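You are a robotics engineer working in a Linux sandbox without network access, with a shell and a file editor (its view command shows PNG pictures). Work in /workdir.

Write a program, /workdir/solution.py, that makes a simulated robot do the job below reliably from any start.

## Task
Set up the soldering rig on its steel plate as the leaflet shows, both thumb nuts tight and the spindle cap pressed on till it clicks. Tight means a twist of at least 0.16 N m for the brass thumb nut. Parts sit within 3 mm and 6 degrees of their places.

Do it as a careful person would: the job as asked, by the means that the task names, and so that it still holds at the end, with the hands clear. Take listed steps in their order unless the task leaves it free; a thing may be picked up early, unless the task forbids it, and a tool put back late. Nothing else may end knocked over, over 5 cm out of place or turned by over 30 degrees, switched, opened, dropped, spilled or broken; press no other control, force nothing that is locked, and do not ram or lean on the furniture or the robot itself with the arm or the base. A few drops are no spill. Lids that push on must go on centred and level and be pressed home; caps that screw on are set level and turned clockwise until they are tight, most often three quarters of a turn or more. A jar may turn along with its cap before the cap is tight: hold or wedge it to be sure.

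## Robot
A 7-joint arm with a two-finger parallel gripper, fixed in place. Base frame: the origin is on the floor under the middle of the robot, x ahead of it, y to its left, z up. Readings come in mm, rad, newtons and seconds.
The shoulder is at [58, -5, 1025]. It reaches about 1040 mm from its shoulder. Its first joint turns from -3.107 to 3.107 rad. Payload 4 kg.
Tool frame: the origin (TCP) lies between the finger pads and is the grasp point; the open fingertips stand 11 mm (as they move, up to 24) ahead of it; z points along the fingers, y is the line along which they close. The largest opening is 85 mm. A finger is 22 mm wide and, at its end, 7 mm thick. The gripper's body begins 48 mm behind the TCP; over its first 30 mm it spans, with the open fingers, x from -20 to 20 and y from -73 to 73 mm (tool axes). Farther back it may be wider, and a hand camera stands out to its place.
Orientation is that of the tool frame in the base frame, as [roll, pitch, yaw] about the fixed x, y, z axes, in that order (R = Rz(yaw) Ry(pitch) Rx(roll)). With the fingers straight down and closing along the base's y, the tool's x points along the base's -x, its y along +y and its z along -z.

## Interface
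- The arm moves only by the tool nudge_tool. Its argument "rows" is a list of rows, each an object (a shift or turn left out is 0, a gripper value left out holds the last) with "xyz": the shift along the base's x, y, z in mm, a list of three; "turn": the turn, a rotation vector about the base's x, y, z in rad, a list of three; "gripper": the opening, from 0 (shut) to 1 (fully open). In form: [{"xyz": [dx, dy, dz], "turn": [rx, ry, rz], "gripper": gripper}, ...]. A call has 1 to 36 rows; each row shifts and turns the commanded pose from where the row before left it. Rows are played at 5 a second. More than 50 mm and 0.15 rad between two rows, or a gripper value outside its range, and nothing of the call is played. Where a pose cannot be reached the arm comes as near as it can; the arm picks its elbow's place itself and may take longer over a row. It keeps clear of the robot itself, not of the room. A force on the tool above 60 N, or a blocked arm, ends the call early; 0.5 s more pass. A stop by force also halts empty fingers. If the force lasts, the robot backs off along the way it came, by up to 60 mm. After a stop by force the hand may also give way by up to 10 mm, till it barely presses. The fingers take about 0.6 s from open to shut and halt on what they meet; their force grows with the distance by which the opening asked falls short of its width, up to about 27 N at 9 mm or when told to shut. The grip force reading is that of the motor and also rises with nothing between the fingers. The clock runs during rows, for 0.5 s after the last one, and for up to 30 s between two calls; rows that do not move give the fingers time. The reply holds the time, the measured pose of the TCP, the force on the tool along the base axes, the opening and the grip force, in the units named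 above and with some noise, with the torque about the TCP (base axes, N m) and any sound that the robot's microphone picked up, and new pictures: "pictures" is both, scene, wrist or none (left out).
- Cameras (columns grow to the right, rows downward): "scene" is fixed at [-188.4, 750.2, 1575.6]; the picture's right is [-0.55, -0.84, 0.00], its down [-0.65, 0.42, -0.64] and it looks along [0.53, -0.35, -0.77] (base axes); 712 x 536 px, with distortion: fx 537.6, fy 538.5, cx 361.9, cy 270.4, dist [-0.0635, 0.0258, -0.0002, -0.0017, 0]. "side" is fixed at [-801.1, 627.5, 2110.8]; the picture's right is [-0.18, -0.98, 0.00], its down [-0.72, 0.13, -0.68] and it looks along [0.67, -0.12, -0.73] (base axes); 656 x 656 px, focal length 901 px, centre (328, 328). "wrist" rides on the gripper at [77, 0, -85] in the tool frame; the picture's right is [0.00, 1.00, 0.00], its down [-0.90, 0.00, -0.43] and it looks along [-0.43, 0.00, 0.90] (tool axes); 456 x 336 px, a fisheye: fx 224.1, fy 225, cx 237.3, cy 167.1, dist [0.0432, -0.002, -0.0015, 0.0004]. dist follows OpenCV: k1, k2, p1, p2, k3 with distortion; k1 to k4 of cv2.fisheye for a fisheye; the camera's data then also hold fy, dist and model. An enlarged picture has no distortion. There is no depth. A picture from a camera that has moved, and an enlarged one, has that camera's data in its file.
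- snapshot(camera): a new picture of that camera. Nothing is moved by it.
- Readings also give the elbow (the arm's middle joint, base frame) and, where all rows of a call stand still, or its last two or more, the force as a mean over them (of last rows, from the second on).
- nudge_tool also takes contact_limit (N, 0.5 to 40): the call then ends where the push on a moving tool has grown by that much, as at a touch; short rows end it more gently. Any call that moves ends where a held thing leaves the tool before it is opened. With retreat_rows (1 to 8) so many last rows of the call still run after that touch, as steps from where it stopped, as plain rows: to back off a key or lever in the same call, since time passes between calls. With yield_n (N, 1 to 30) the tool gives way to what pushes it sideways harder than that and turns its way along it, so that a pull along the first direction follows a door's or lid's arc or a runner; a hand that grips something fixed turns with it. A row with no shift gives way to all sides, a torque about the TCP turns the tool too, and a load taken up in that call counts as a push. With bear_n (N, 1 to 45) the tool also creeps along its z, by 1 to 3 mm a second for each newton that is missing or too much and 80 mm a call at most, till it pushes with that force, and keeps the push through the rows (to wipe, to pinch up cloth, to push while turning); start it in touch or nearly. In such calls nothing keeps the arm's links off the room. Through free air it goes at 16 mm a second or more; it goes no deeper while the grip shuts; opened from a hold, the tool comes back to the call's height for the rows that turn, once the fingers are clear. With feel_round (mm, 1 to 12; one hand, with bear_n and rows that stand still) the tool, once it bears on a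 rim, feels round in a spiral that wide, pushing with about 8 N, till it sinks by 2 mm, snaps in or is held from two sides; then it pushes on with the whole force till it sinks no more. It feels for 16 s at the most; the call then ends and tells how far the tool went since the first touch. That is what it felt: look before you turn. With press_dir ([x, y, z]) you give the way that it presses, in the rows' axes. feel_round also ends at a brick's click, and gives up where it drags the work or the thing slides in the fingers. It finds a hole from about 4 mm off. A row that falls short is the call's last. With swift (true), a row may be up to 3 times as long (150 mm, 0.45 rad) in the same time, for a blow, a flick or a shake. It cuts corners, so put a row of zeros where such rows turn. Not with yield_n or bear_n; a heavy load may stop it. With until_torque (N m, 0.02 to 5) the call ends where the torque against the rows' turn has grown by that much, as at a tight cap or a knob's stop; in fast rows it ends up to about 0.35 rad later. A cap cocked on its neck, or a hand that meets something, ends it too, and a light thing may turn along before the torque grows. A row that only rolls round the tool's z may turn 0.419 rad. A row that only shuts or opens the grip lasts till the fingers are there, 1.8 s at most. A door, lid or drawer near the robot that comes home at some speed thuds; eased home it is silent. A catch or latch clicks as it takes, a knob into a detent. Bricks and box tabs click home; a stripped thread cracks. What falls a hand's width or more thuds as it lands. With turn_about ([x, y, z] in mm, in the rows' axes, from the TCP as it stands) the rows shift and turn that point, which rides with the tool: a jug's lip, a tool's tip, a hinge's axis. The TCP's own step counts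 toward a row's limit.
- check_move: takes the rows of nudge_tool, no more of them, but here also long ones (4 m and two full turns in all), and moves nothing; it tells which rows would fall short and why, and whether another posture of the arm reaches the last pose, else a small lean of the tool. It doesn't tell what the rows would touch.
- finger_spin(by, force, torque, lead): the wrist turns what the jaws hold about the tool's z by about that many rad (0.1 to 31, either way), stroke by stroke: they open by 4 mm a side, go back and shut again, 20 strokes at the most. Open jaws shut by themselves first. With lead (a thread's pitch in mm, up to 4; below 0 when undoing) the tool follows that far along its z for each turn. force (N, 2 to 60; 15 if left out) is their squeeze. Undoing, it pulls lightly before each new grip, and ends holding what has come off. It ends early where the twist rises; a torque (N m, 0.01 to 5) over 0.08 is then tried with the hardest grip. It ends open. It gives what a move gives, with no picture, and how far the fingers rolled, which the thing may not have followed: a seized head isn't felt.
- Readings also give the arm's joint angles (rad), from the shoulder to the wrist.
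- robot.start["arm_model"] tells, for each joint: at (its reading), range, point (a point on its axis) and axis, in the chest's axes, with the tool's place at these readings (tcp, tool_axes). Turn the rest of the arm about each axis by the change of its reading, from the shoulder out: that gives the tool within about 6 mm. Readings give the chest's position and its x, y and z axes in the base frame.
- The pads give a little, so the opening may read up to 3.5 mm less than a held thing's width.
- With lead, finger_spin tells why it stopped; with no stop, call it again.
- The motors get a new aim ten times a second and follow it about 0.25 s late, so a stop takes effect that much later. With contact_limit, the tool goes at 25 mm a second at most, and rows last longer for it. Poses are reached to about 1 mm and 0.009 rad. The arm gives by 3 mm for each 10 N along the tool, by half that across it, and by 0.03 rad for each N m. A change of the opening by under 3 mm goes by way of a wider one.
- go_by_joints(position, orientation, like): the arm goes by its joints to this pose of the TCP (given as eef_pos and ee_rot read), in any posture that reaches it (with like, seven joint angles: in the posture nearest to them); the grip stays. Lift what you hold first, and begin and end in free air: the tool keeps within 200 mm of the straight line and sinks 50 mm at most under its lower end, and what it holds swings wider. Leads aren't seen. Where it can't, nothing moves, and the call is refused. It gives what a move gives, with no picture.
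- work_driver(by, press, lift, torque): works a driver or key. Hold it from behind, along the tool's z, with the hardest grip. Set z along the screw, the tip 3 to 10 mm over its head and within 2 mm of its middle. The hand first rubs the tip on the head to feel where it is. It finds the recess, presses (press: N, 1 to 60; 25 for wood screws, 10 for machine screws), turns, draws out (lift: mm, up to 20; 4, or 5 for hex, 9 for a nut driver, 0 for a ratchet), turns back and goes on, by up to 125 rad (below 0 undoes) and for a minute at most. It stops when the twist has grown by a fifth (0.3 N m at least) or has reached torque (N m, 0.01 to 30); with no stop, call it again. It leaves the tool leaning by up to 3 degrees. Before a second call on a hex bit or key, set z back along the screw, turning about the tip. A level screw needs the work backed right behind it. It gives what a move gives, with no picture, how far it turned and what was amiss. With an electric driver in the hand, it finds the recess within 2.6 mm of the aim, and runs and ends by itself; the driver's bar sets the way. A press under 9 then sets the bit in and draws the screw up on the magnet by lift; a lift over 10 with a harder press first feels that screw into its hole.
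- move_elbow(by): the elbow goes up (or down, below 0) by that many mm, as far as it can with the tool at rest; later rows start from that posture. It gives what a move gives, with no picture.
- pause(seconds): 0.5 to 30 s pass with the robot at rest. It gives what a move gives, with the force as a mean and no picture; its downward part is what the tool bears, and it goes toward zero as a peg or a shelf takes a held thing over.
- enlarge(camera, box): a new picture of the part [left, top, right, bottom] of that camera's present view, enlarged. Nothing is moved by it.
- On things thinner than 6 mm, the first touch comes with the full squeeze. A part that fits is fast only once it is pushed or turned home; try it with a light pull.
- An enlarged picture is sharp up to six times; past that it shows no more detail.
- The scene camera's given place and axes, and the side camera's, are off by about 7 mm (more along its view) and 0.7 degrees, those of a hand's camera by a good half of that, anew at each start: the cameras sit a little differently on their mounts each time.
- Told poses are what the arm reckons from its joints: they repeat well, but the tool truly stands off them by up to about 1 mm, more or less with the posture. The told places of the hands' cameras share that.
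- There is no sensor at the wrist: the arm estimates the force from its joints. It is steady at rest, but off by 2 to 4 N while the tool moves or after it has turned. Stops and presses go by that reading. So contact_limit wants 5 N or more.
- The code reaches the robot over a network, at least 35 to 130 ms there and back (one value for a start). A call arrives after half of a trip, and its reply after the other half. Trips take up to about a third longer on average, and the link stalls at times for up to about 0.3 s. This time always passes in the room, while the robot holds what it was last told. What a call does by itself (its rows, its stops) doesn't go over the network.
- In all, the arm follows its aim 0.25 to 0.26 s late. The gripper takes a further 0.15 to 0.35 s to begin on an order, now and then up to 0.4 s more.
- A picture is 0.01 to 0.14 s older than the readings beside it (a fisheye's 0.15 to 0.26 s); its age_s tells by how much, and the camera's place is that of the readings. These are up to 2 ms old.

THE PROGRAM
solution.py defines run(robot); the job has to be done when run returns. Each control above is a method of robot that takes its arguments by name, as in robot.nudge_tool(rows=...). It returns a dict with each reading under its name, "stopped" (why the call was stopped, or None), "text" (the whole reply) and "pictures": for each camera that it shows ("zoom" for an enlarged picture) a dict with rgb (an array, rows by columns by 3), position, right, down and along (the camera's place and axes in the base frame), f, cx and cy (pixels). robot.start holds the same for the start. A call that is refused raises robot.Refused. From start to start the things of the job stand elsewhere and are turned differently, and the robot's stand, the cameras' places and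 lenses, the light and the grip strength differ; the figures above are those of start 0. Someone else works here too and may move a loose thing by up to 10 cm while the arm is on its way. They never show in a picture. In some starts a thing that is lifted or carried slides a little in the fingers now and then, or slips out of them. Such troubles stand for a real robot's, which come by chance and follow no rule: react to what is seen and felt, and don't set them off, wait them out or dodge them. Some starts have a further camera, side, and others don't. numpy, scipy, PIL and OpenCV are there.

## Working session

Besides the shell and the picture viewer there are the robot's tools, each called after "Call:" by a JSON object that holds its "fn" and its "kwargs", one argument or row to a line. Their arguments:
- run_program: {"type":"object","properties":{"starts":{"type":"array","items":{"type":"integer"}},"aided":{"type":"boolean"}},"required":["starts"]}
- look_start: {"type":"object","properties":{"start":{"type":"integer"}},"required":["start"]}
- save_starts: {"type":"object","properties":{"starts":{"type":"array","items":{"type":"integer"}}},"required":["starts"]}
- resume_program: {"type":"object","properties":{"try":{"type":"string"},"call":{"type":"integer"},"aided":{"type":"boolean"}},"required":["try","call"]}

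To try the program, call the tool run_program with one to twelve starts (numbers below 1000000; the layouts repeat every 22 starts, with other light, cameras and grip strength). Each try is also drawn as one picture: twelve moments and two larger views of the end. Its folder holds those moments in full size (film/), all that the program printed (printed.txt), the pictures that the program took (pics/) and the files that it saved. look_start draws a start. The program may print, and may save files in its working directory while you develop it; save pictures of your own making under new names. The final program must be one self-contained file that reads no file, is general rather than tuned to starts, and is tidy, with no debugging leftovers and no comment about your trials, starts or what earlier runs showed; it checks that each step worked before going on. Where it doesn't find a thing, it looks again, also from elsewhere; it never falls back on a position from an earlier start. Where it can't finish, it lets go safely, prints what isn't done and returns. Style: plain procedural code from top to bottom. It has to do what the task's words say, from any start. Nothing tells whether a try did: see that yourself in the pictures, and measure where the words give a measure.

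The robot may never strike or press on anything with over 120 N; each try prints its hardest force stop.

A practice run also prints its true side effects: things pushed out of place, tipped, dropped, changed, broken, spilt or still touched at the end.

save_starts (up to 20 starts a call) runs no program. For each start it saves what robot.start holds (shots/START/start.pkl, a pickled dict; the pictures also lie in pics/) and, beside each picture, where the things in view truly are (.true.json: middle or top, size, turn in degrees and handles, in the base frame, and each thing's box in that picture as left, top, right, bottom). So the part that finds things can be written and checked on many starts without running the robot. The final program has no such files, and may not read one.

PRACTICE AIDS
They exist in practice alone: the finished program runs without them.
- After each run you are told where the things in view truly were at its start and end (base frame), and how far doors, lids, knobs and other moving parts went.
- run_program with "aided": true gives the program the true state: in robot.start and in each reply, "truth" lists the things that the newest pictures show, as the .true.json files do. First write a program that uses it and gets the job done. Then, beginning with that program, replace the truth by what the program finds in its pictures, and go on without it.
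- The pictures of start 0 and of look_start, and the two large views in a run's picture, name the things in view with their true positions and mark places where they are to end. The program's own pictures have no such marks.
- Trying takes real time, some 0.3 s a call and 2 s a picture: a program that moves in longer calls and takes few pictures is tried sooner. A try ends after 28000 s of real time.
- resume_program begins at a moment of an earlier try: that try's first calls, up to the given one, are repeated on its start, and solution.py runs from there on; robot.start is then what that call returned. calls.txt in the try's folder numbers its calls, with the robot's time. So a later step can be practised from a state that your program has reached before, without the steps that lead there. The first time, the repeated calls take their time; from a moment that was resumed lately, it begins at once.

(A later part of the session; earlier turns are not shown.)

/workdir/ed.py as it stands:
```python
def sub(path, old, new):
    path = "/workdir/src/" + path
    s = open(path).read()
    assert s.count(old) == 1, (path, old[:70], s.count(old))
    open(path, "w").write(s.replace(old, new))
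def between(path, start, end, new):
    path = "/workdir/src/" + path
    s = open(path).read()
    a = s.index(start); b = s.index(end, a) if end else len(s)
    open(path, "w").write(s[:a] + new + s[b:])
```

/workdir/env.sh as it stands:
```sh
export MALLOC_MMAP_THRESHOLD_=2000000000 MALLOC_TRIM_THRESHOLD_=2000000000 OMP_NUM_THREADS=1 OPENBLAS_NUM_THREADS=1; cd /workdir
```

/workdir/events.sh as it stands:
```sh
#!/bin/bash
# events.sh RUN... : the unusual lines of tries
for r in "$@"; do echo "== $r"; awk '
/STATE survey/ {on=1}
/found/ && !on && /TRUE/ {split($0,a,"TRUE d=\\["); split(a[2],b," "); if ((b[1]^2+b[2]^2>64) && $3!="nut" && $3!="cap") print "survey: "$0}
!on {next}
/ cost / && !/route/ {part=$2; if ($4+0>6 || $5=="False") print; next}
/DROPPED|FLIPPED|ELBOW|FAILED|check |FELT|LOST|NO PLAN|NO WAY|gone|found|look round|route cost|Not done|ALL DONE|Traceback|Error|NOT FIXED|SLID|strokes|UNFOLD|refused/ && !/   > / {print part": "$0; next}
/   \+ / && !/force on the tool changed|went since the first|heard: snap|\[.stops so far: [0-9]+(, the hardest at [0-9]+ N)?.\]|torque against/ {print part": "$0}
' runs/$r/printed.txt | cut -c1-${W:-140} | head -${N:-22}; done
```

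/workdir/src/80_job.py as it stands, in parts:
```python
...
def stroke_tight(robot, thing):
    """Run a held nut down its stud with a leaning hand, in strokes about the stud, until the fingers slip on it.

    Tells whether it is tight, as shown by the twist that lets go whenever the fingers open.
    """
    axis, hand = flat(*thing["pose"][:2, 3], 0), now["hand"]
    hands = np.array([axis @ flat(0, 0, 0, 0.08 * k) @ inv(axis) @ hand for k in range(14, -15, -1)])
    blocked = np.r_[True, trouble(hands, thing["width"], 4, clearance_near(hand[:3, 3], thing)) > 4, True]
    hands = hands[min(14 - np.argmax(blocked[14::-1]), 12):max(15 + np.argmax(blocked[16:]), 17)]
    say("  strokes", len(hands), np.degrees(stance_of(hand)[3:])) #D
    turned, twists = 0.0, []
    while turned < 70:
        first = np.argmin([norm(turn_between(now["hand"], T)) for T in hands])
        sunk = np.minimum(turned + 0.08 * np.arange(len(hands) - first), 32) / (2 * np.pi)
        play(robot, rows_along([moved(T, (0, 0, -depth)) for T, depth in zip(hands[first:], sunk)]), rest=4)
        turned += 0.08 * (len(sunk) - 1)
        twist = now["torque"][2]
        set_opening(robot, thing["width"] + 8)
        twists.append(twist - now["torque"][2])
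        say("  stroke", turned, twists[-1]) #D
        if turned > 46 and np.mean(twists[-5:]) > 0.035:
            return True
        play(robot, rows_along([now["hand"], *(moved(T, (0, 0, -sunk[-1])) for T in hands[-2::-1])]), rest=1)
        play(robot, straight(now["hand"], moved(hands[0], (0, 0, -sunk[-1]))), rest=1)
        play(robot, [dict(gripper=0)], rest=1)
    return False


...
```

```bash
. /workdir/env.sh; grep -a -v "^ *$" runs/025_start24/printed.txt | grep -a -v "nudge_tool" | cut -c1-110; grep -a -v "^ *$" runs/019_start0/printed.txt | cut -c1-130 | grep -a -v "nudge_tool" | head -40
```

```text
[(-91.0, [783.0, 796.0])] 31.6
stroke -0.2 -1.2 0.05 0.16 went -0.0 -0.04 -0.08 stopped in row 2: the torque grew by the amount asked; the c
     [(-91.0, [783.0, 796.0])] -0.05
stroke -0.2 -1.2 0.05 0.2 went -0.03 -0.03 -0.07 stopped in row 2: the torque grew by the amount asked; the c
     [(-91.0, [783.0, 796.0])] 0.01
stroke -0.2 -1.2 0.05 0.25 went -0.94 0.14 -0.14 None
     [(-92.0, [783.0, 796.0])] -0.08
stroke -0.2 -1.2 0.05 0.3 went -0.95 0.01 -0.11 None
     [(-93.0, [783.0, 796.0])] -0.16
stroke -1.4 -0.1 0.08 0 went 1.28 0.02 -0.06 None
     [(-92.0, [783.0, 796.0])] -0.08
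stroke -1.4 -0.1 0.08 0 went 1.28 -0.12 -0.1 None
     [(-91.0, [783.0, 796.0])] -0.05
stroke -1.4 -0.1 0.08 0 went 1.28 -0.2 -0.09 None
     [(-64.0, [783.0, 796.0])] 0.01
stroke -0.1 -1.4 0.08 0.16 went -0.16 -0.1 0.08 stopped in row 3: the torque grew by the amount asked; the c
     [(-68.0, [783.0, 796.0])] 0.15
stroke -0.1 -1.4 0.08 0.16 went -0.43 -0.02 -0.04 stopped in row 6: the torque grew by the amount asked; the c
     [(-81.0, [783.0, 796.0])] 0.03
stroke -0.1 -1.4 0.08 0.2 went -0.04 0.06 -0.1 stopped in row 2: the torque grew by the amount asked; the c
     [(-82.0, [783.0, 796.0])] 0.1
stroke -0.1 -1.4 0.08 0.2 went -0.62 0.09 -0.06 stopped in row 9: the torque grew by the amount asked; the c
     [(-86.0, [783.0, 796.0])] -0.07
stroke -0.1 -1.4 0.08 0.2 went -0.51 -0.02 0.06 stopped in row 8: the torque grew by the amount asked; the c
     [(-86.0, [783.0, 796.0])] 0.0
stroke -0.1 -1.4 0.08 0.25 went -0.55 0.12 0.05 stopped in row 9: the torque grew by the amount asked; the c
     [(-87.0, [783.0, 796.0])] 0.02
start [(18.0, [305.0, 489.0, 789.0], [783.0, 796.0])] hand yaw 4.5 w 30.8 tz 0.2
[{'name': 'brass thumb nut', 'centre': [305.0, 489.0, 789.0], 'size': [24.0, 23.0, 13.0], 'yaw': 18.0, 'tilt': 0, 'foot_top_z': [7
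[202]    > finger_spin the twist at the wrist rose to the torque asked for []
0.16 ['clock: 524.9', 'fingers rolled: 0.017', 'strokes: 2', 'stopped: the twist at the wrist rose to the torque asked for']
    [(18.0, [305.0, 489.0, 789.0], [783.0, 796.0])] hand yaw 3.4 w 36.0 tz 0.16
[204]    > finger_spin the twist at the wrist rose to the torque asked for []
0.22 ['clock: 538.2', 'fingers rolled: 0.384', 'strokes: 2', 'stopped: the twist at the wrist rose to the torque asked for']
    [(15.0, [305.0, 489.0, 789.0], [783.0, 796.0])] hand yaw -21.4 w 36.0 tz 0.19
[206]    > finger_spin the twist at the wrist rose to the torque asked for []
0.22 ['clock: 549.6', 'fingers rolled: 0.035', 'strokes: 2', 'stopped: the twist at the wrist rose to the torque asked for']
    [(14.0, [305.0, 489.0, 789.0], [783.0, 796.0])] hand yaw -23.7 w 35.2 tz 0.12
[208]    > finger_spin the twist at the wrist rose to the torque asked for []
0.3 ['clock: 584.2', 'fingers rolled: 2.409', 'strokes: 5', 'stopped: the twist at the wrist rose to the torque asked for']
    [(12.0, [305.0, 489.0, 789.0], [783.0, 796.0])] hand yaw 10.2 w 35.2 tz 0.16
[210]    > finger_spin the twist at the wrist rose to the torque asked for []
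0.3 ['clock: 610.1', 'fingers rolled: 1.85', 'strokes: 4', 'stopped: the twist at the wrist rose to the torque asked for']
    [(10.0, [305.0, 489.0, 789.0], [783.0, 796.0])] hand yaw -64.1 w 35.2 tz 0.2
0.4 ['clock: 630.4', 'fingers rolled: 3.002', 'strokes: 2']
    [(9.0, [305.0, 489.0, 789.0], [783.0, 796.0])] hand yaw -115.7 w 34.8 tz 0.07
[214]    > finger_spin it turns too hard, or the strokes slip, at about 0.38 N m []
0.5 ['clock: 656.4', 'fingers rolled: 1.309', 'strokes: 3', 'stopped: it turns too hard, or the strokes slip, at about 0.38 N m']
    [(8.0, [305.0, 489.0, 789.0], [783.0, 796.0])] hand yaw -112.6 w 36.9 tz 0.06
0.7 ['clock: 680.8', 'fingers rolled: 3.002', 'strokes: 3']
    [(7.0, [305.0, 489.0, 789.0], [783.0, 796.0])] hand yaw -105.0 w 36.4 tz 0.22
1.0 ['clock: 704.4', 'fingers rolled: 3.002', 'strokes: 3']
    [(6.0, [305.0, 489.0, 789.0], [783.0, 796.0])] hand yaw -97.1 w 35.2 tz 0.15
['stopped', 'text', 'clock', 'eef_pos', 'ee_rot', 'ft_force', 'mean force', 'ft_torque', 'width', 'gripper_force', 'joint angles',
```

```bash
. /workdir/env.sh; python3 - <<'E'
from ed import *
sub("80_job.py", "if turned > 46 and np.mean(twists[-5:]) > 0.035:", "if turned > 52 and np.mean(twists[-9:]) > 0.035:")
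sub("80_job.py", "while turned < 70:", "while turned < 80:")
E
./build.sh
```

```text
1894 solution.py
```

Call:
{"fn": "run_program", "kwargs": {
  "starts": [71,74,75,79,80,82,83,85,68],
  "aided": true
}}

```text
start 71: the program ran to its end; ended at 1236 s after 517 calls; force stops 0; side effects: none; picture: runs/032_start71/film.png
truly, at the start (base frame, mm): steel base plate middle [417.0, 462.0, 765.0], turned -44.0 degrees; green carrier plate middle [297.0, 368.0, 758.0], turned -56.0 degrees; blue repair board middle [272.0, 626.0, 758.0], turned -40.0 degrees; black spacer middle [185.0, 709.0, 749.0], turned -89.0 degrees; red toe clamp middle [202.0, 604.0, 757.0], turned -40.0 degrees; black spacer middle [19.0, 665.0, 749.0], turned -94.0 degrees; red toe clamp middle [257.0, 558.0, 757.0], turned -40.0 degrees; reel spindle middle [238.0, 702.0, 767.0], turned 35.0 degrees; blue solder spool middle [634.0, 377.0, 754.0], turned -83.0 degrees; square steel dish middle [90.0, 607.0, 746.0], turned -134.0 degrees; yellow tip sponge middle [319.0, 735.0, 749.0], turned -54.0 degrees; brass wool tin middle [716.0, 271.0, 755.0], turned 175.0 degrees; shut flux jar middle [441.0, 264.0, 760.0], turned 42.0 degrees; grey iron cradle middle [621.0, 171.0, 757.0], turned 0.0 degrees; cordless iron middle [578.0, 234.0, 749.0], turned -130.0 degrees; brass thumb nut middle [231.0, 517.0, 754.0], turned 143.0 degrees
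truly, at the end (base frame, mm): steel base plate middle [417.0, 462.0, 765.0], turned -44.0 degrees; green carrier plate middle [356.0, 454.0, 773.0], turned 136.0 degrees; blue repair board middle [356.0, 454.0, 777.0], turned -44.0 degrees; black spacer middle [401.0, 411.0, 760.0], turned -38.0 degrees; red toe clamp middle [396.0, 415.0, 779.0], turned -44.0 degrees; black spacer middle [312.0, 498.0, 760.0], turned -21.0 degrees; red toe clamp middle [317.0, 492.0, 779.0], turned 136.0 degrees; reel spindle middle [448.0, 371.0, 781.0], turned 82.0 degrees; blue solder spool middle [449.0, 370.0, 782.0], turned 32.0 degrees; square steel dish middle [372.0, 536.0, 757.0], turned 136.0 degrees; yellow tip sponge middle [371.0, 536.0, 763.0], turned -134.0 degrees; brass wool tin middle [427.0, 483.0, 766.0], turned 171.0 degrees; shut flux jar middle [477.0, 435.0, 771.0], turned 53.0 degrees; grey iron cradle middle [494.0, 487.0, 768.0], turned 137.0 degrees; cordless iron middle [468.0, 512.0, 786.0], turned -43.0 degrees; brass thumb nut middle [401.0, 411.0, 789.0], turned 151.0 degrees

start 74: the program ran to its end; ended at 1187 s after 492 calls; force stops 0; side effects: none; picture: runs/032_start74/film.png
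truly, at the start (base frame, mm): steel base plate middle [392.0, 341.0, 765.0], turned -47.0 degrees; green carrier plate middle [261.0, 248.0, 758.0], turned -50.0 degrees; blue repair board middle [196.0, 493.0, 758.0], turned -47.0 degrees; black spacer middle [246.0, 687.0, 749.0], turned -51.0 degrees; red toe clamp middle [124.0, 479.0, 757.0], turned -47.0 degrees; black spacer middle [201.0, 612.0, 749.0], turned 62.0 degrees; red toe clamp middle [174.0, 426.0, 757.0], turned -47.0 degrees; reel spindle middle [242.0, 558.0, 767.0], turned -164.0 degrees; blue solder spool middle [545.0, 382.0, 754.0], turned 120.0 degrees; square steel dish middle [362.0, 553.0, 746.0], turned -50.0 degrees; yellow tip sponge middle [278.0, 629.0, 749.0], turned 122.0 degrees; brass wool tin middle [373.0, 104.0, 755.0], turned 16.0 degrees; shut flux jar middle [561.0, 227.0, 760.0], turned -22.0 degrees; grey iron cradle middle [642.0, 269.0, 757.0], turned -31.0 degrees; cordless iron middle [518.0, 31.0, 749.0], turned 13.0 degrees; brass thumb nut middle [104.0, 558.0, 746.0], turned 173.0 degrees
truly, at the end (base frame, mm): steel base plate middle [392.0, 341.0, 765.0], turned -47.0 degrees; green carrier plate middle [332.0, 335.0, 773.0], turned 133.0 degrees; blue repair board middle [332.0, 335.0, 777.0], turned -47.0 degrees; black spacer middle [374.0, 290.0, 760.0], turned 137.0 degrees; red toe clamp middle [294.0, 376.0, 779.0], turned 133.0 degrees; black spacer middle [289.0, 381.0, 760.0], turned 135.0 degrees; red toe clamp middle [369.0, 296.0, 779.0], turned -47.0 degrees; reel spindle middle [419.0, 248.0, 781.0], turned -176.0 degrees; blue solder spool middle [420.0, 248.0, 782.0], turned -102.0 degrees; square steel dish middle [351.0, 417.0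, 757.0], turned 43.0 degrees; yellow tip sponge middle [351.0, 417.0, 763.0], turned 44.0 degrees; brass wool tin middle [403.0, 361.0, 766.0], turned -166.0 degrees; shut flux jar middle [450.0, 311.0, 771.0], turned -18.0 degrees; grey iron cradle middle [470.0, 362.0, 768.0], turned 133.0 degrees; cordless iron middle [445.0, 389.0, 786.0], turned -47.0 degrees; brass thumb nut middle [374.0, 290.0, 789.0], turned -117.0 degrees

start 75: the program ran to its end; ended at 1272 s after 556 calls; force stops 0; side effects: none; picture: runs/032_start75/film.png
truly, at the start (base frame, mm): steel base plate middle [438.0, 440.0, 765.0], turned -55.0 degrees; green carrier plate middle [321.0, 331.0, 758.0], turned -47.0 degrees; blue repair board middle [249.0, 610.0, 758.0], turned -45.0 degrees; black spacer middle [217.0, 430.0, 749.0], turned -31.0 degrees; red toe clamp middle [177.0, 593.0, 757.0], turned -45.0 degrees; black spacer middle [100.0, 590.0, 749.0], turned -48.0 degrees; red toe clamp middle [228.0, 542.0, 757.0], turned -45.0 degrees; reel spindle middle [264.0, 311.0, 767.0], turned -125.0 degrees; blue solder spool middle [546.0, 99.0, 754.0], turned -41.0 degrees; square steel dish middle [381.0, 652.0, 746.0], turned 141.0 degrees; yellow tip sponge middle [298.0, 713.0, 749.0], turned -170.0 degrees; brass wool tin middle [643.0, 259.0, 755.0], turned -52.0 degrees; shut flux jar middle [582.0, 204.0, 760.0], turned 100.0 degrees; grey iron cradle middle [681.0, 403.0, 757.0], turned 115.0 degrees; cordless iron middle [544.0, 247.0, 749.0], turned -133.0 degrees; brass thumb nut middle [97.0, 646.0, 746.0], turned -62.0 degrees
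truly, at the end (base frame, mm): steel base plate middle [438.0, 440.0, 765.0], turned -55.0 degrees; green carrier plate middle [376.0, 443.0, 773.0], turned 125.0 degrees; blue repair board middle [376.0, 444.0, 777.0], turned -55.0 degrees; black spacer middle [412.0, 393.0, 760.0], turned 11.0 degrees; red toe clamp middle [407.0, 399.0, 779.0], turned -55.0 degrees; black spacer middle [342.0, 495.0, 760.0], turned -8.0 degrees; red toe clamp middle [345.0, 488.0, 779.0], turned 124.0 degrees; reel spindle middle [450.0, 344.0, 781.0], turned -152.0 degrees; blue solder spool middle [450.0, 345.0, 782.0], turned -30.0 degrees; square steel dish middle [408.0, 521.0, 757.0], turned 125.0 degrees; yellow tip sponge middle [409.0, 521.0, 763.0], turned -146.0 degrees; brass wool tin middle [451.0, 458.0, 766.0], turned 69.0 degrees; shut flux jar middle [491.0, 402.0, 771.0], turned -85.0 degrees; grey iron cradle middle [518.0, 449.0, 768.0], turned 125.0 degrees; cordless iron middle [497.0, 480.0, 786.0], turned -55.0 degrees; brass thumb nut middle [341.0, 495.0, 789.0], turned -11.0 degrees

start 79: the program ran to its end; ended at 1268 s after 524 calls; force stops 0; side effects: none; picture: runs/032_start79/film.png
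truly, at the start (base frame, mm): steel base plate middle [369.0, 404.0, 765.0], turned -46.0 degrees; green carrier plate middle [272.0, 302.0, 758.0], turned -49.0 degrees; blue repair board middle [204.0, 583.0, 758.0], turned -44.0 degrees; black spacer middle [65.0, 621.0, 749.0], turned -43.0 degrees; red toe clamp middle [133.0, 566.0, 757.0], turned -44.0 degrees; black spacer middle [209.0, 273.0, 749.0], turned -177.0 degrees; red toe clamp middle [184.0, 515.0, 757.0], turned -44.0 degrees; reel spindle middle [306.0, 572.0, 767.0], turned 21.0 degrees; blue solder spool middle [455.0, 227.0, 754.0], turned 40.0 degrees; square steel dish middle [243.0, 664.0, 746.0], turned 38.0 degrees; yellow tip sponge middle [394.0, 716.0, 749.0], turned 49.0 degrees; brass wool tin middle [533.0, 58.0, 755.0], turned -79.0 degrees; shut flux jar middle [581.0, 380.0, 760.0], turned 56.0 degrees; grey iron cradle middle [658.0, 281.0, 757.0], turned -77.0 degrees; cordless iron middle [493.0, 135.0, 749.0], turned -120.0 degrees; brass thumb nut middle [57.0, 494.0, 754.0], turned 11.0 degrees
truly, at the end (base frame, mm): steel base plate middle [369.0, 404.0, 765.0], turned -46.0 degrees; green carrier plate middle [307.0, 398.0, 773.0], turned 134.0 degrees; blue repair board middle [308.0, 397.0, 777.0], turned -46.0 degrees; black spacer middle [265.0, 442.0, 760.0], turned 78.0 degrees; red toe clamp middle [346.0, 358.0, 779.0], turned -45.0 degrees; black spacer middle [351.0, 353.0, 760.0], turned -20.0 degrees; red toe clamp middle [269.0, 437.0, 779.0], turned 133.0 degrees; reel spindle middle [397.0, 311.0, 781.0], turned 127.0 degrees; blue solder spool middle [397.0, 312.0, 782.0], turned -166.0 degrees; square steel dish middle [326.0, 480.0, 757.0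], turned 134.0 degrees; yellow tip sponge middle [327.0, 480.0, 763.0], turned 134.0 degrees; brass wool tin middle [379.0, 425.0, 766.0], turned 39.0 degrees; shut flux jar middle [427.0, 374.0, 771.0], turned -150.0 degrees; grey iron cradle middle [447.0, 426.0, 768.0], turned -46.0 degrees; cordless iron middle [421.0, 453.0, 786.0], turned -46.0 degrees; brass thumb nut middle [351.0, 353.0, 789.0], turned -28.0 degrees

start 80: the program ran to its end; ended at 1150 s after 488 calls; force stops 0; side effects: none; picture: runs/032_start80/film.png
truly, at the start (base frame, mm): steel base plate middle [410.0, 382.0, 765.0], turned -45.0 degrees; green carrier plate middle [294.0, 270.0, 758.0], turned -50.0 degrees; blue repair board middle [249.0, 539.0, 758.0], turned -45.0 degrees; black spacer middle [283.0, 695.0, 749.0], turned 30.0 degrees; red toe clamp middle [177.0, 523.0, 757.0], turned -45.0 degrees; black spacer middle [311.0, 572.0, 749.0], turned 11.0 degrees; red toe clamp middle [228.0, 472.0, 757.0], turned -45.0 degrees; reel spindle middle [105.0, 629.0, 767.0], turned -92.0 degrees; blue solder spool middle [407.0, 181.0, 754.0], turned 97.0 degrees; square steel dish middle [375.0, 644.0, 746.0], turned -62.0 degrees; yellow tip sponge middle [429.0, 572.0, 749.0], turned 107.0 degrees; brass wool tin middle [513.0, 13.0, 755.0], turned -64.0 degrees; shut flux jar middle [602.0, 297.0, 760.0], turned 150.0 degrees; grey iron cradle middle [760.0, 240.0, 757.0], turned 80.0 degrees; cordless iron middle [588.0, 123.0, 749.0], turned -165.0 degrees; brass thumb nut middle [65.0, 432.0, 746.0], turned -173.0 degrees
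truly, at the end (base frame, mm): steel base plate middle [410.0, 382.0, 765.0], turned -45.0 degrees; green carrier plate middle [349.0, 374.0, 773.0], turned 135.0 degrees; blue repair board middle [349.0, 374.0, 776.0], turned -45.0 degrees; black spacer middle [393.0, 331.0, 760.0], turned 74.0 degrees; red toe clamp middle [309.0, 413.0, 779.0], turned 135.0 degrees; black spacer middle [305.0, 418.0, 760.0], turned -27.0 degrees; red toe clamp middle [388.0, 335.0, 779.0], turned -45.0 degrees; reel spindle middle [440.0, 290.0, 781.0], turned -145.0 degrees; blue solder spool middle [440.0, 290.0, 782.0], turned 83.0 degrees; square steel dish middle [366.0, 457.0, 757.0], turned -45.0 degrees; yellow tip sponge middle [366.0, 456.0, 763.0], turned -134.0 degrees; brass wool tin middle [419.0, 403.0, 766.0], turned -39.0 degrees; shut flux jar middle [469.0, 354.0, 771.0], turned 130.0 degrees; grey iron cradle middle [487.0, 407.0, 768.0], turned -44.0 degrees; cordless iron middle [462.0, 432.0, 786.0], turned -44.0 degrees; brass thumb nut middle [393.0, 331.0, 789.0], turned 71.0 degrees

start 82: the program ran to its end; ended at 1092 s after 523 calls; force stops 0; side effects: none; picture: runs/032_start82/film.png
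truly, at the start (base frame, mm): steel base plate middle [594.0, 39.0, 765.0], turned -174.0 degrees; green carrier plate middle [390.0, 35.0, 758.0], turned -90.0 degrees; blue repair board middle [544.0, 316.0, 758.0], turned -90.0 degrees; black spacer middle [663.0, 170.0, 749.0], turned 76.0 degrees; red toe clamp middle [482.0, 355.0, 757.0], turned -90.0 degrees; black spacer middle [726.0, 252.0, 749.0], turned -175.0 degrees; red toe clamp middle [482.0, 283.0, 757.0], turned -90.0 degrees; reel spindle middle [420.0, 461.0, 767.0], turned 167.0 degrees; blue solder spool middle [518.0, 207.0, 754.0], turned 85.0 degrees; square steel dish middle [655.0, 234.0, 746.0], turned -72.0 degrees; yellow tip sponge middle [750.0, 399.0, 749.0], turned -91.0 degrees; brass wool tin middle [653.0, -162.0, 755.0], turned -92.0 degrees; shut flux jar middle [738.0, -131.0, 760.0], turned 40.0 degrees; grey iron cradle middle [544.0, -147.0, 757.0], turned 11.0 degrees; cordless iron middle [399.0, -181.0, 749.0], turned 110.0 degrees; brass thumb nut middle [668.0, 338.0, 746.0], turned 109.0 degrees
truly, at the end (base frame, mm): steel base plate middle [594.0, 39.0, 765.0], turned -174.0 degrees; green carrier plate middle [627.0, 91.0, 767.0], turned 6.0 degrees; blue repair board middle [627.0, 101.0, 772.0], turned -175.0 degrees; black spacer middle [566.0, 85.0, 760.0], turned 31.0 degrees; red toe clamp middle [482.0, 355.0, 757.0], turned -90.0 degrees; black spacer middle [770.0, 260.0, 747.0], turned -97.0 degrees; red toe clamp middle [482.0, 283.0, 757.0], turned -90.0 degrees; reel spindle middle [420.0, 461.0, 767.0], turned 167.0 degrees; blue solder spool middle [518.0, 207.0, 754.0], turned 85.0 degrees; square steel dish middle [655.0, 234.0, 746.0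], turned -72.0 degrees; yellow tip sponge middle [750.0, 399.0, 749.0], turned -91.0 degrees; brass wool tin middle [653.0, -162.0, 755.0], turned -92.0 degrees; shut flux jar middle [738.0, -131.0, 760.0], turned 40.0 degrees; grey iron cradle middle [544.0, -147.0, 757.0], turned 11.0 degrees; cordless iron middle [399.0, -181.0, 749.0], turned 110.0 degrees; brass thumb nut middle [668.0, 338.0, 746.0], turned 109.0 degrees

start 83: the program ran to its end; ended at 1346 s after 545 calls; force stops 0; side effects: none; picture: runs/032_start83/film.png
truly, at the start (base frame, mm): steel base plate middle [538.0, 391.0, 765.0], turned -45.0 degrees; green carrier plate middle [405.0, 313.0, 758.0], turned -44.0 degrees; blue repair board middle [379.0, 537.0, 758.0], turned -47.0 degrees; black spacer middle [245.0, 634.0, 749.0], turned -100.0 degrees; red toe clamp middle [307.0, 524.0, 757.0], turned -47.0 degrees; black spacer middle [409.0, 627.0, 749.0], turned -60.0 degrees; red toe clamp middle [356.0, 471.0, 757.0], turned -47.0 degrees; reel spindle middle [502.0, 637.0, 767.0], turned -57.0 degrees; blue solder spool middle [526.0, 178.0, 754.0], turned 97.0 degrees; square steel dish middle [332.0, 677.0, 746.0], turned 173.0 degrees; yellow tip sponge middle [552.0, 573.0, 749.0], turned -178.0 degrees; brass wool tin middle [802.0, 344.0, 755.0], turned -163.0 degrees; shut flux jar middle [613.0, 212.0, 760.0], turned -43.0 degrees; grey iron cradle middle [692.0, 142.0, 757.0], turned -143.0 degrees; cordless iron middle [746.0, 258.0, 749.0], turned 136.0 degrees; brass thumb nut middle [205.0, 576.0, 746.0], turned 154.0 degrees
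truly, at the end (base frame, mm): steel base plate middle [538.0, 391.0, 765.0], turned -45.0 degrees; green carrier plate middle [477.0, 384.0, 773.0], turned 135.0 degrees; blue repair board middle [477.0, 384.0, 777.0], turned -45.0 degrees; black spacer middle [521.0, 340.0, 760.0], turned 144.0 degrees; red toe clamp middle [438.0, 423.0, 779.0], turned 136.0 degrees; black spacer middle [433.0, 428.0, 760.0], turned -21.0 degrees; red toe clamp middle [516.0, 345.0, 779.0], turned -45.0 degrees; reel spindle middle [568.0, 300.0, 781.0], turned 35.0 degrees; blue solder spool middle [568.0, 300.0, 782.0], turned -97.0 degrees; square steel dish middle [494.0, 466.0, 757.0], turned 135.0 degrees; yellow tip sponge middle [494.0, 467.0, 763.0], turned -135.0 degrees; brass wool tin middle [548.0, 413.0, 766.0], turned 173.0 degrees; shut flux jar middle [598.0, 364.0, 771.0], turned 8.0 degrees; grey iron cradle middle [615.0, 415.0, 768.0], turned 135.0 degrees; cordless iron middle [589.0, 442.0, 786.0], turned -45.0 degrees; brass thumb nut middle [521.0, 340.0, 789.0], turned 92.0 degrees

start 85: the program ran to its end; ended at 1254 s after 542 calls; force stops 0; side effects: none; picture: runs/032_start85/film.png
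truly, at the start (base frame, mm): steel base plate middle [293.0, 480.0, 765.0], turned -49.0 degrees; green carrier plate middle [183.0, 368.0, 758.0], turned -50.0 degrees; blue repair board middle [122.0, 630.0, 758.0], turned -41.0 degrees; black spacer middle [21.0, 521.0, 757.0], turned 101.0 degrees; red toe clamp middle [52.0, 609.0, 757.0], turned -41.0 degrees; black spacer middle [320.0, 698.0, 749.0], turned -161.0 degrees; red toe clamp middle [106.0, 562.0, 757.0], turned -41.0 degrees; reel spindle middle [296.0, 804.0, 767.0], turned 43.0 degrees; blue solder spool middle [481.0, 167.0, 754.0], turned -87.0 degrees; square steel dish middle [450.0, 542.0, 746.0], turned 117.0 degrees; yellow tip sponge middle [222.0, 831.0, 749.0], turned -28.0 degrees; brass wool tin middle [694.0, 354.0, 755.0], turned 144.0 degrees; shut flux jar middle [177.0, 691.0, 760.0], turned -87.0 degrees; grey iron cradle middle [672.0, 442.0, 757.0], turned 16.0 degrees; cordless iron middle [526.0, 352.0, 749.0], turned -134.0 degrees; brass thumb nut middle [248.0, 705.0, 746.0], turned -125.0 degrees
truly, at the end (base frame, mm): steel base plate middle [293.0, 480.0, 765.0], turned -49.0 degrees; green carrier plate middle [231.0, 478.0, 773.0], turned 131.0 degrees; blue repair board middle [231.0, 478.0, 777.0], turned -49.0 degrees; black spacer middle [191.0, 525.0, 760.0], turned -178.0 degrees; red toe clamp middle [267.0, 436.0, 779.0], turned -49.0 degrees; black spacer middle [272.0, 431.0, 760.0], turned -101.0 degrees; red toe clamp middle [195.0, 519.0, 779.0], turned 131.0 degrees; reel spindle middle [316.0, 386.0, 781.0], turned -51.0 degrees; blue solder spool middle [316.0, 387.0, 782.0], turned -85.0 degrees; square steel dish middle [254.0, 558.0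, 757.0], turned 131.0 degrees; yellow tip sponge middle [254.0, 559.0, 763.0], turned 41.0 degrees; brass wool tin middle [304.0, 501.0, 766.0], turned 134.0 degrees; shut flux jar middle [349.0, 448.0, 771.0], turned -17.0 degrees; grey iron cradle middle [372.0, 499.0, 768.0], turned 131.0 degrees; cordless iron middle [347.0, 527.0, 786.0], turned -49.0 degrees; brass thumb nut middle [191.0, 525.0, 789.0], turned -92.0 degrees

start 68: the program ran to its end; ended at 1583 s after 714 calls; force stops 0; side effects: none; picture: runs/032_start68/film.png
truly, at the start (base frame, mm): steel base plate middle [583.0, 466.0, 765.0], turned -120.0 degrees; green carrier plate middle [408.0, 380.0, 758.0], turned -45.0 degrees; blue repair board middle [355.0, 645.0, 758.0], turned -45.0 degrees; black spacer middle [372.0, 330.0, 749.0], turned -103.0 degrees; red toe clamp middle [283.0, 629.0, 757.0], turned -45.0 degrees; black spacer middle [427.0, 525.0, 749.0], turned 63.0 degrees; red toe clamp middle [334.0, 578.0, 757.0], turned -45.0 degrees; reel spindle middle [150.0, 583.0, 767.0], turned 39.0 degrees; blue solder spool middle [541.0, 213.0, 754.0], turned -30.0 degrees; square steel dish middle [435.0, 690.0, 746.0], turned -40.0 degrees; yellow tip sponge middle [468.0, 762.0, 749.0], turned 52.0 degrees; brass wool tin middle [843.0, 307.0, 755.0], turned 148.0 degrees; shut flux jar middle [723.0, 241.0, 760.0], turned 158.0 degrees; grey iron cradle middle [765.0, 404.0, 757.0], turned 144.0 degrees; cordless iron middle [669.0, 301.0, 749.0], turned -148.0 degrees; brass thumb nut middle [211.0, 694.0, 746.0], turned 33.0 degrees
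truly, at the end (base frame, mm): steel base plate middle [582.0, 467.0, 765.0], turned -120.0 degrees; green carrier plate middle [560.0, 524.0, 773.0], turned -121.0 degrees; blue repair board middle [560.0, 524.0, 776.0], turned -121.0 degrees; black spacer middle [529.0, 471.0, 760.0], turned -169.0 degrees; red toe clamp middle [587.0, 571.0, 779.0], turned 60.0 degrees; black spacer middle [591.0, 577.0, 760.0], turned -14.0 degrees; red toe clamp middle [532.0, 476.0, 779.0], turned -121.0 degrees; reel spindle middle [501.0, 415.0, 781.0], turned 24.0 degrees; blue solder spool middle [501.0, 415.0, 782.0], turned -120.0 degrees; square steel dish middle [643.0, 529.0, 757.0], turned 150.0 degrees; yellow tip sponge middle [643.0, 529.0, 763.0], turned 60.0 degrees; brass wool tin middle [605.0, 463.0, 766.0], turned -154.0 degrees; shut flux jar middle [570.0, 402.0, 771.0], turned -142.0 degrees; grey iron cradle middle [625.0, 398.0, 768.0], turned 60.0 degrees; cordless iron middle [643.0, 429.0, 786.0], turned -120.0 degrees; brass thumb nut middle [591.0, 577.0, 789.0], turned 19.0 degrees
```

```bash
. /workdir/env.sh; W=170 N=60 ./events.sh 032_start82 | grep -v "hardest press"; for r in runs/032_start*; do echo $r $(stat -c %y $r/printed.txt | cut -c12-19) $(grep -a "ALL DONE\|Not done" $r/printed.txt); done
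```

```text
== 032_start82
spacer: [52]    + nudge_tool ['stopped in row 3: the held thing left the tool; the commanded pose is now the measured one']
spacer: [53]   LOST 0.0 [720.29 211.03 812.19]
spacer: [105] look round 0.58
spacer: [105] found spacer [687.48  97.03 763.99] 0.0 0.17 0.17 TRUE d=[  1.5  -1.  -13. ] tilt=0/0
spacer: [105] check spacer [687.48  97.03 763.99] 0.17 835.0
spacer: [112] found spacer [688.75  95.79 750.66] 0.39 0.25 0.25 TRUE d=[0.2 0.2 0.3] tilt=0/0
spacer: [116]   route cost 22 True False
spacer: [120] found spacer [689.11  95.63 750.47] 0.39 0.27 0.27 TRUE d=[-0.1  0.3  0.5] tilt=0/0
carrier: [165]   NOT FIXED True
carrier: [165] check carrier [632.71  93.46 779.86] 0.21 837.61
carrier: [198] look round 0.25
carrier: [198] found carrier [626.8   90.56 765.41] 4.68 0.16 0.16 TRUE d=[-0.2  0.4 -1.9] tilt=6/5
carrier: [198] check carrier [626.8   90.56 765.41] 0.16 835.0
carrier: [205] found carrier [626.18  89.09 762.47] 5.88 0.17 0.16 TRUE d=[0.4 1.9 1. ] tilt=6/6
board: [256]   NOT FIXED True
board: [256] check board [627.48  91.22 772.48] 0.42 835.0
board: [262] board NO PLAN 95.37 [627.4   91.58 770.84] TRUE d=[-0.5  0.5 -0. ] tilt=7/7
board: [262] check board [627.4   91.58 770.84] 0.42 835.0
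board: [268] board NO PLAN 115.61 [628.82  91.26 776.22] TRUE d=[-1.9  1.  -5.4] tilt=7/11
board: [268] check board [628.82  91.26 776.22] 0.41 835.0
board: [274] board NO PLAN 114.23 [627.74  91.32 771.93] TRUE d=[-0.8  0.7 -1.1] tilt=7/6
board: [274] check board [627.74  91.32 771.93] 0.42 835.0
board: [305] look round 0.41
board: [305] found board [627.12  92.65 774.28] 0.01 0.07 0.07 TRUE d=[-0.1 -0.6 -3.5] tilt=7/0
board: [305] check board [627.12  92.65 774.28] 0.07 835.0
board: [312] found board [626.52  92.21 772.2 ] 6.04 0.29 0.28 TRUE d=[ 0.4 -0.2 -1.4] tilt=7/6
[312] board cost 30.35 True gap 6 pick [-182.69   -0.19   -3.11] place [-182.8     4.99    0.  ]
board: [324] check board [627.07  91.29 771.49] 0.28 835.0
board: [331] found board [662.37 107.11 756.87] 13.21 0.17 0.1 TRUE d=[-35.6  -6.   14. ] tilt=7/13
board: [331] check board [662.37 107.11 756.87] 0.1 835.0
board: [338] found board [623.   105.03 754.  ] 12.12 0.16 0.1 TRUE d=[ 4.2 -4.2 16.8] tilt=7/12
board: [338] board NO PLAN 162.95 [623.   105.03 754.  ] TRUE d=[ 4.2 -4.2 16.8] tilt=7/12
board: [338] check board [623.   105.03 754.  ] 0.1 835.0
board: [369] look round 0.42
board: [369] found board [625.95 101.51 774.26] 4.81 0.23 0.22 TRUE d=[ 1.  -0.4 -3.5] tilt=7/5
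board: [369] check board [625.95 101.51 774.26] 0.22 835.0
board: [376] found board [625.99 100.19 771.1 ] 6.85 0.39 0.37 TRUE d=[ 0.9  0.9 -0.3] tilt=7/7
board: [376] board NO PLAN 162.2 [625.99 100.19 771.1 ] TRUE d=[ 0.9  0.9 -0.3] tilt=7/7
board: [376] check board [625.99 100.19 771.1 ] 0.37 835.0
board: [407] look round 0.44
board: [407] found board [626.25 100.17 770.72] 6.52 0.37 0.36 TRUE d=[0.6 0.8 0.1] tilt=7/7
board: [407] check board [626.25 100.17 770.72] 0.36 835.0
board: [414] found board [621.49  93.99 756.03] 0.0 0.1 0.1 TRUE d=[ 5.5  7.  14.8] tilt=7/0
board: [414] check board [621.49  93.99 756.03] 0.1 835.0
board: [446] look round 0.39
board: [471] look round 0.39
board: [496] look round 0.43
board: [521] look round 0.44
board: Not done: board, clamp, clamp, nut, nut, cradle, dish, jar, tin, sponge, spindle, spool, cap, iron
runs/032_start68 22:24:14 ALL DONE 359.073237339
runs/032_start71 22:15:03 ALL DONE 309.669413337
runs/032_start74 22:12:32 ALL DONE 291.102228467
runs/032_start75 22:17:15 ALL DONE 394.185084964
runs/032_start79 22:19:10 ALL DONE 386.266999486
runs/032_start80 22:12:57 ALL DONE 286.133176636
runs/032_start82 22:18:34 Not done: board, clamp, clamp, nut, nut, cradle, dish, jar, tin, sponge, spindle, spool, cap, iron
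runs/032_start83 22:22:25 ALL DONE 427.321755319
runs/032_start85 22:17:18 ALL DONE 306.92876774
```

```bash
. /workdir/env.sh; sed -n '/STATE 0/,/STATE 2/p' runs/032_start82/printed.txt | cut -c1-200 | head -90
```

```text
[79] STATE 0
[105] look round 0.58
[105]   aslant 0.17 0.24 [ 3.97  1.02 -7.46] [ 6.33 10.53 -0.  ]
[105]   aslant 0.17 0.22 [  1.05  -0.73 -12.1 ] [5.03 4.23 0.  ]
[105]   aslant 0.07 0.25 [ -0.92   1.22 -10.17] [ 4.93  4.48 -0.  ]
[105]   aslant 0.01 0.0 [-2.91  0.29 -6.72] [ 0.8  22.55  0.  ]
[105]   aslant 0.01 0.01 [-0.86  0.84 -1.3 ] [ 6.66 14.93 -0.  ]
[105]   aslant 0.01 0.21 [ -0.84  16.62 -13.09] [ 4.06 -0.38 -0.  ]
[105]   aslant 0.33 0.33 [-0.06 -0.07  0.2 ] [ 3.27 -0.87  0.  ]
[105]   aslant 0.04 0.04 [ 0.27 -0.18 -1.07] [-0.65  0.98  0.  ]
[105]   aslant 0.02 0.01 [ 2.88 -0.23  8.51] [  2.41 -37.12  -0.  ]
[105] found spacer [687.48  97.03 763.99] 0.0 0.17 0.17 TRUE d=[  1.5  -1.  -13. ] tilt=0/0
[105] check spacer [687.48  97.03 763.99] 0.17 835.0
[111]   aslant 0.05 0.23 [  0.01  -0.24 -12.58] [-0.32  0.22 -0.  ]
[111]   two views [-0.32  0.22 -0.  ] [  1.15  -1.25 -13.32] z 10.67 0.21
[111]   near view [  1.27  -1.24 -13.32] 0.21 [0.56 0.47] TRUE d=[0.2 0.2 0.3] tilt=0/0
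[112]   aslant 0.01 0.04 [ 0.14 -2.92  1.31] [-17.79  -1.61  -0.  ]
[112]   aslant 0.01 0.02 [-2.85  2.68  8.3 ] [-13.48  -0.53  -0.  ]
[112]   aslant 0.02 0.05 [  3.32  -4.53 -18.36] [13.51 22.59  0.  ]
[112]   aslant 0.0 0.0 [-0.67  3.52 -9.44] [ -3.37 -12.57   0.  ]
[112]   aslant 0.01 0.03 [ 0.03 -5.29  3.9 ] [-18.25   9.16  -0.  ]
[112]   aslant 0.03 0.05 [ 10.69   0.29 -24.86] [12.88 23.52 -0.  ]
[112]   aslant 0.04 0.1 [-0.89 -0.15  3.85] [12.34 -5.44 -0.  ]
[112]   aslant 0.02 0.04 [ 2.41 -1.06 -2.32] [-1.07 -3.83 -0.  ]
[112]   aslant 0.02 0.01 [ 11.24  -3.57 -15.04] [-10.99  -0.84   0.  ]
[112] found spacer [688.75  95.79 750.66] 0.39 0.25 0.25 TRUE d=[0.2 0.2 0.3] tilt=0/0
[112] spacer cost 1.78 True gap 6 pick [-144.09   -0.38    0.08] place [-184.29   -0.01    0.  ]
[116]   route cost 22 True False
[119]   aslant 0.26 0.26 [ 0.1   0.01 -0.06] [ 0.21 -0.5   0.  ]
[119]   two views [ 0. -0.  0.] [ 0.33 -0.19 -0.2 ] z 10.47 0.25
[119]   near view [ 0.36 -0.16 -0.19] 0.23 [0.62 0.38] TRUE d=[-0.1  0.3  0.5] tilt=0/0
[120]   aslant 0.0 0.0 [-0.21 -0.25  0.81] [ 0.07 -0.04  0.  ]
[120]   aslant 0.0 0.0 [ 4.56 -0.31 -2.32] [-30.02   5.56  -0.  ]
[120]   aslant 0.0 0.0 [ 3.85  0.02 -2.76] [-35.16   3.09   0.  ]
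[120]   aslant 0.03 0.24 [ -2.26 -11.85 -21.21] [-0.19 -0.15  0.  ]
[120]   aslant 0.01 0.0 [0.65 0.17 2.91] [-35.42  -0.19   0.  ]
[120]   aslant 0.0 0.0 [-3.69  1.04  0.36] [-4.27 -5.92  0.  ]
[120]   aslant 0.0 0.0 [ 0. -0.  0.] [ 0.  0. -0.]
[120]   aslant 0.0 0.0 [ 2.75  1.05 -5.21] [3.33 5.64 0.  ]
[120]   aslant 0.02 0.03 [ 2.18 -9.22 -8.05] [-15.46  -6.65  -0.  ]
[120] found spacer [689.11  95.63 750.47] 0.39 0.27 0.27 TRUE d=[-0.1  0.3  0.5] tilt=0/0
[122]   down [ 0.31 -0.49  0.21  0.05  0.1  -0.03] [0.2 0.  1. ]
[123]   gripped 15.2 16 [ 0.31 -0.49  0.11  0.05  0.1  -0.03] [-0.1 -0.6  0.7]
[126]   as gripped 0.0 TRUE d=[ 0.4  0.6 -0.2] tilt=0/0
[126]   up or down 0.77 0.71 [-0.47 -0.51 -1.06]
[126]   in hand [-0.04  0.02  0.04] 0.28 0.77 TRUE d=[ 0.5  0.7 -0.1] tilt=0/0
[131]   as gripped 0.0 TRUE d=[0.2 0.6 0.3] tilt=0/0
[131]   up or down 0.76 0.23 [-0.13 -0.09 -4.4 ]
[131]   in hand [-0.08  0.01  0.04] 0.2 0.76 TRUE d=[0.2 0.6 0.3] tilt=0/0
[132]   rig [-0.06 -0.47  0.33] [ 0.   -0.01 -0.02] 0.57 TRUE d=[ 0.1  0.9 -0.6] tilt=0/0
[134]   aim [-0.43 -0.22 44.04] [-0.5  0.6  0.5]
[135]   lowered [ 0.07 -0.02  0.54] [-1.8 -0.5  3. ]
[138]   rig [ 0.09  0.13 -0.04] [-0.01  0.   -0.04] 0.64 TRUE d=[-0.   0.8 -0.5] tilt=0/0
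[139]   up or down 0.75 0.57 [1.58 0.1  3.28]
[139]   placed [-0.06 -0.08 -0.03] [-0.1 -0.2  0. ] 0.28 [0.7  0.32] TRUE d=[0.6 1.4 0.9] tilt=0/0
[139]   aslant 0.28 0.28 [-0.08 -0.02 -0.24] [-0.01 -0.24  0.  ]
[139] STATE 1
[139] carrier cost 0.25 True gap 6 pick [-276.71   -0.     -0.  ] place [-183.85   -0.      0.01]
[146]   two views [-0.   -0.   -0.02] [-0.02 -0.43  0.65] z 13.66 0.21
[146]   near view [ 0.05 -0.38  0.65] 0.3 [0.6  0.67] TRUE d=[ 0.9  1.1 -0.2] tilt=0/0
[148]   down [-0.14  1.21 -0.13 -0.09 -0.23 -0.21] [0.9 0.2 1. ]
[149]   gripped 56.0 56 [-0.23 -0.09 -0.63 -0.09 -0.23 -0.21] [1.1 0.1 0.3]
[152]   as gripped 0.0 TRUE d=[0.9 1.4 0.6] tilt=0/0
[152]   up or down 0.58 0.42 [ 0.04  0.09 -1.3 ]
[152]   turned 0.58 TRUE d=[0.8 1.3 0.4] tilt=0/0
[152]   in hand [-0.04 -0.06 -0.09] 0.11 0.58 TRUE d=[0.8 1.3 0.5] tilt=0/0
[157]   as gripped 0.0 TRUE d=[-0.2  1.2  0.9] tilt=1/0
[157]   up or down 0.53 0.38 [-0.06  0.02 -1.15]
[157]   turned 0.53 TRUE d=[-0.3  1.2  0.7] tilt=1/0
[157]   in hand [ 0.01 -0.07 -0.04] 0.02 0.53 TRUE d=[-0.3  1.2  0.9] tilt=1/0
[158]   rig [ 0.1  -0.16 -0.04] [ 0.01  0.   -0.01] 0.45 TRUE d=[-0.1  1.  -0.5] tilt=0/0
[160]   aim [ 0.2   0.35 26.05] [ 1.6 -1.2 -0.5]
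[161]   lowered [0.6  0.25 0.85] [-1.8 -0.3  4.3]
[164]   rig [-0.08 -0.01 -0.07] [-0.01 -0.    0.11] 0.37 TRUE d=[-0.   1.  -0.4] tilt=0/0
[165]   up or down 0.25 0.06 [ 0.17 -0.3   6.94]
[165]   placed [-0.12  0.33  0.03] [0.03 0.62 0.3 ] 0.05 [0.24 0.73] TRUE d=[-0.   1.1 -4.6] tilt=6/1
[165]   aslant 0.05 0.09 [ 5.73  3.56 11.77] [ 0.34 -4.51 -1.15]
[165]   NOT FIXED True
[165] check carrier [632.71  93.46 779.86] 0.21 837.61
[172]   aslant 0.06 0.06 [0.06 0.09 0.22] [ 0.12 -0.04  0.01]
[172]   two views [1.03 3.18 2.31] [2.99 1.81 0.7 ] z 40.56 0.08
[172]   near view [2.98 1.79 0.71] 0.04 [0.23 0.67] TRUE d=[ -8.6  -4.1 -17.1] tilt=6/2
[173]   aslant 0.08 0.17 [ 0.05  3.81 14.46] [ 0.24  5.75 -1.41]
[173]   aslant 0.03 0.04 [-6.05  2.73 13.42] [ 0.68 -5.94  1.38]
[173]   aslant 0.04 0.05 [-0.11 -1.05 -2.94] [-1.91  1.13 -0.04]
[198] look round 0.25
[198]   aslant 0.08 0.16 [-0.18  0.43 -2.58] [0.2  4.68 0.41]
[198] found carrier [626.8   90.56 765.41] 4.68 0.16 0.16 TRUE d=[-0.2  0.4 -1.9] tilt=6/5
[198] check carrier [626.8   90.56 765.41] 0.16 835.0
[204]   aslant 0.15 0.15 [-0.01 -0.02 -0.04] [-0.02 -0.02  0.01]
```

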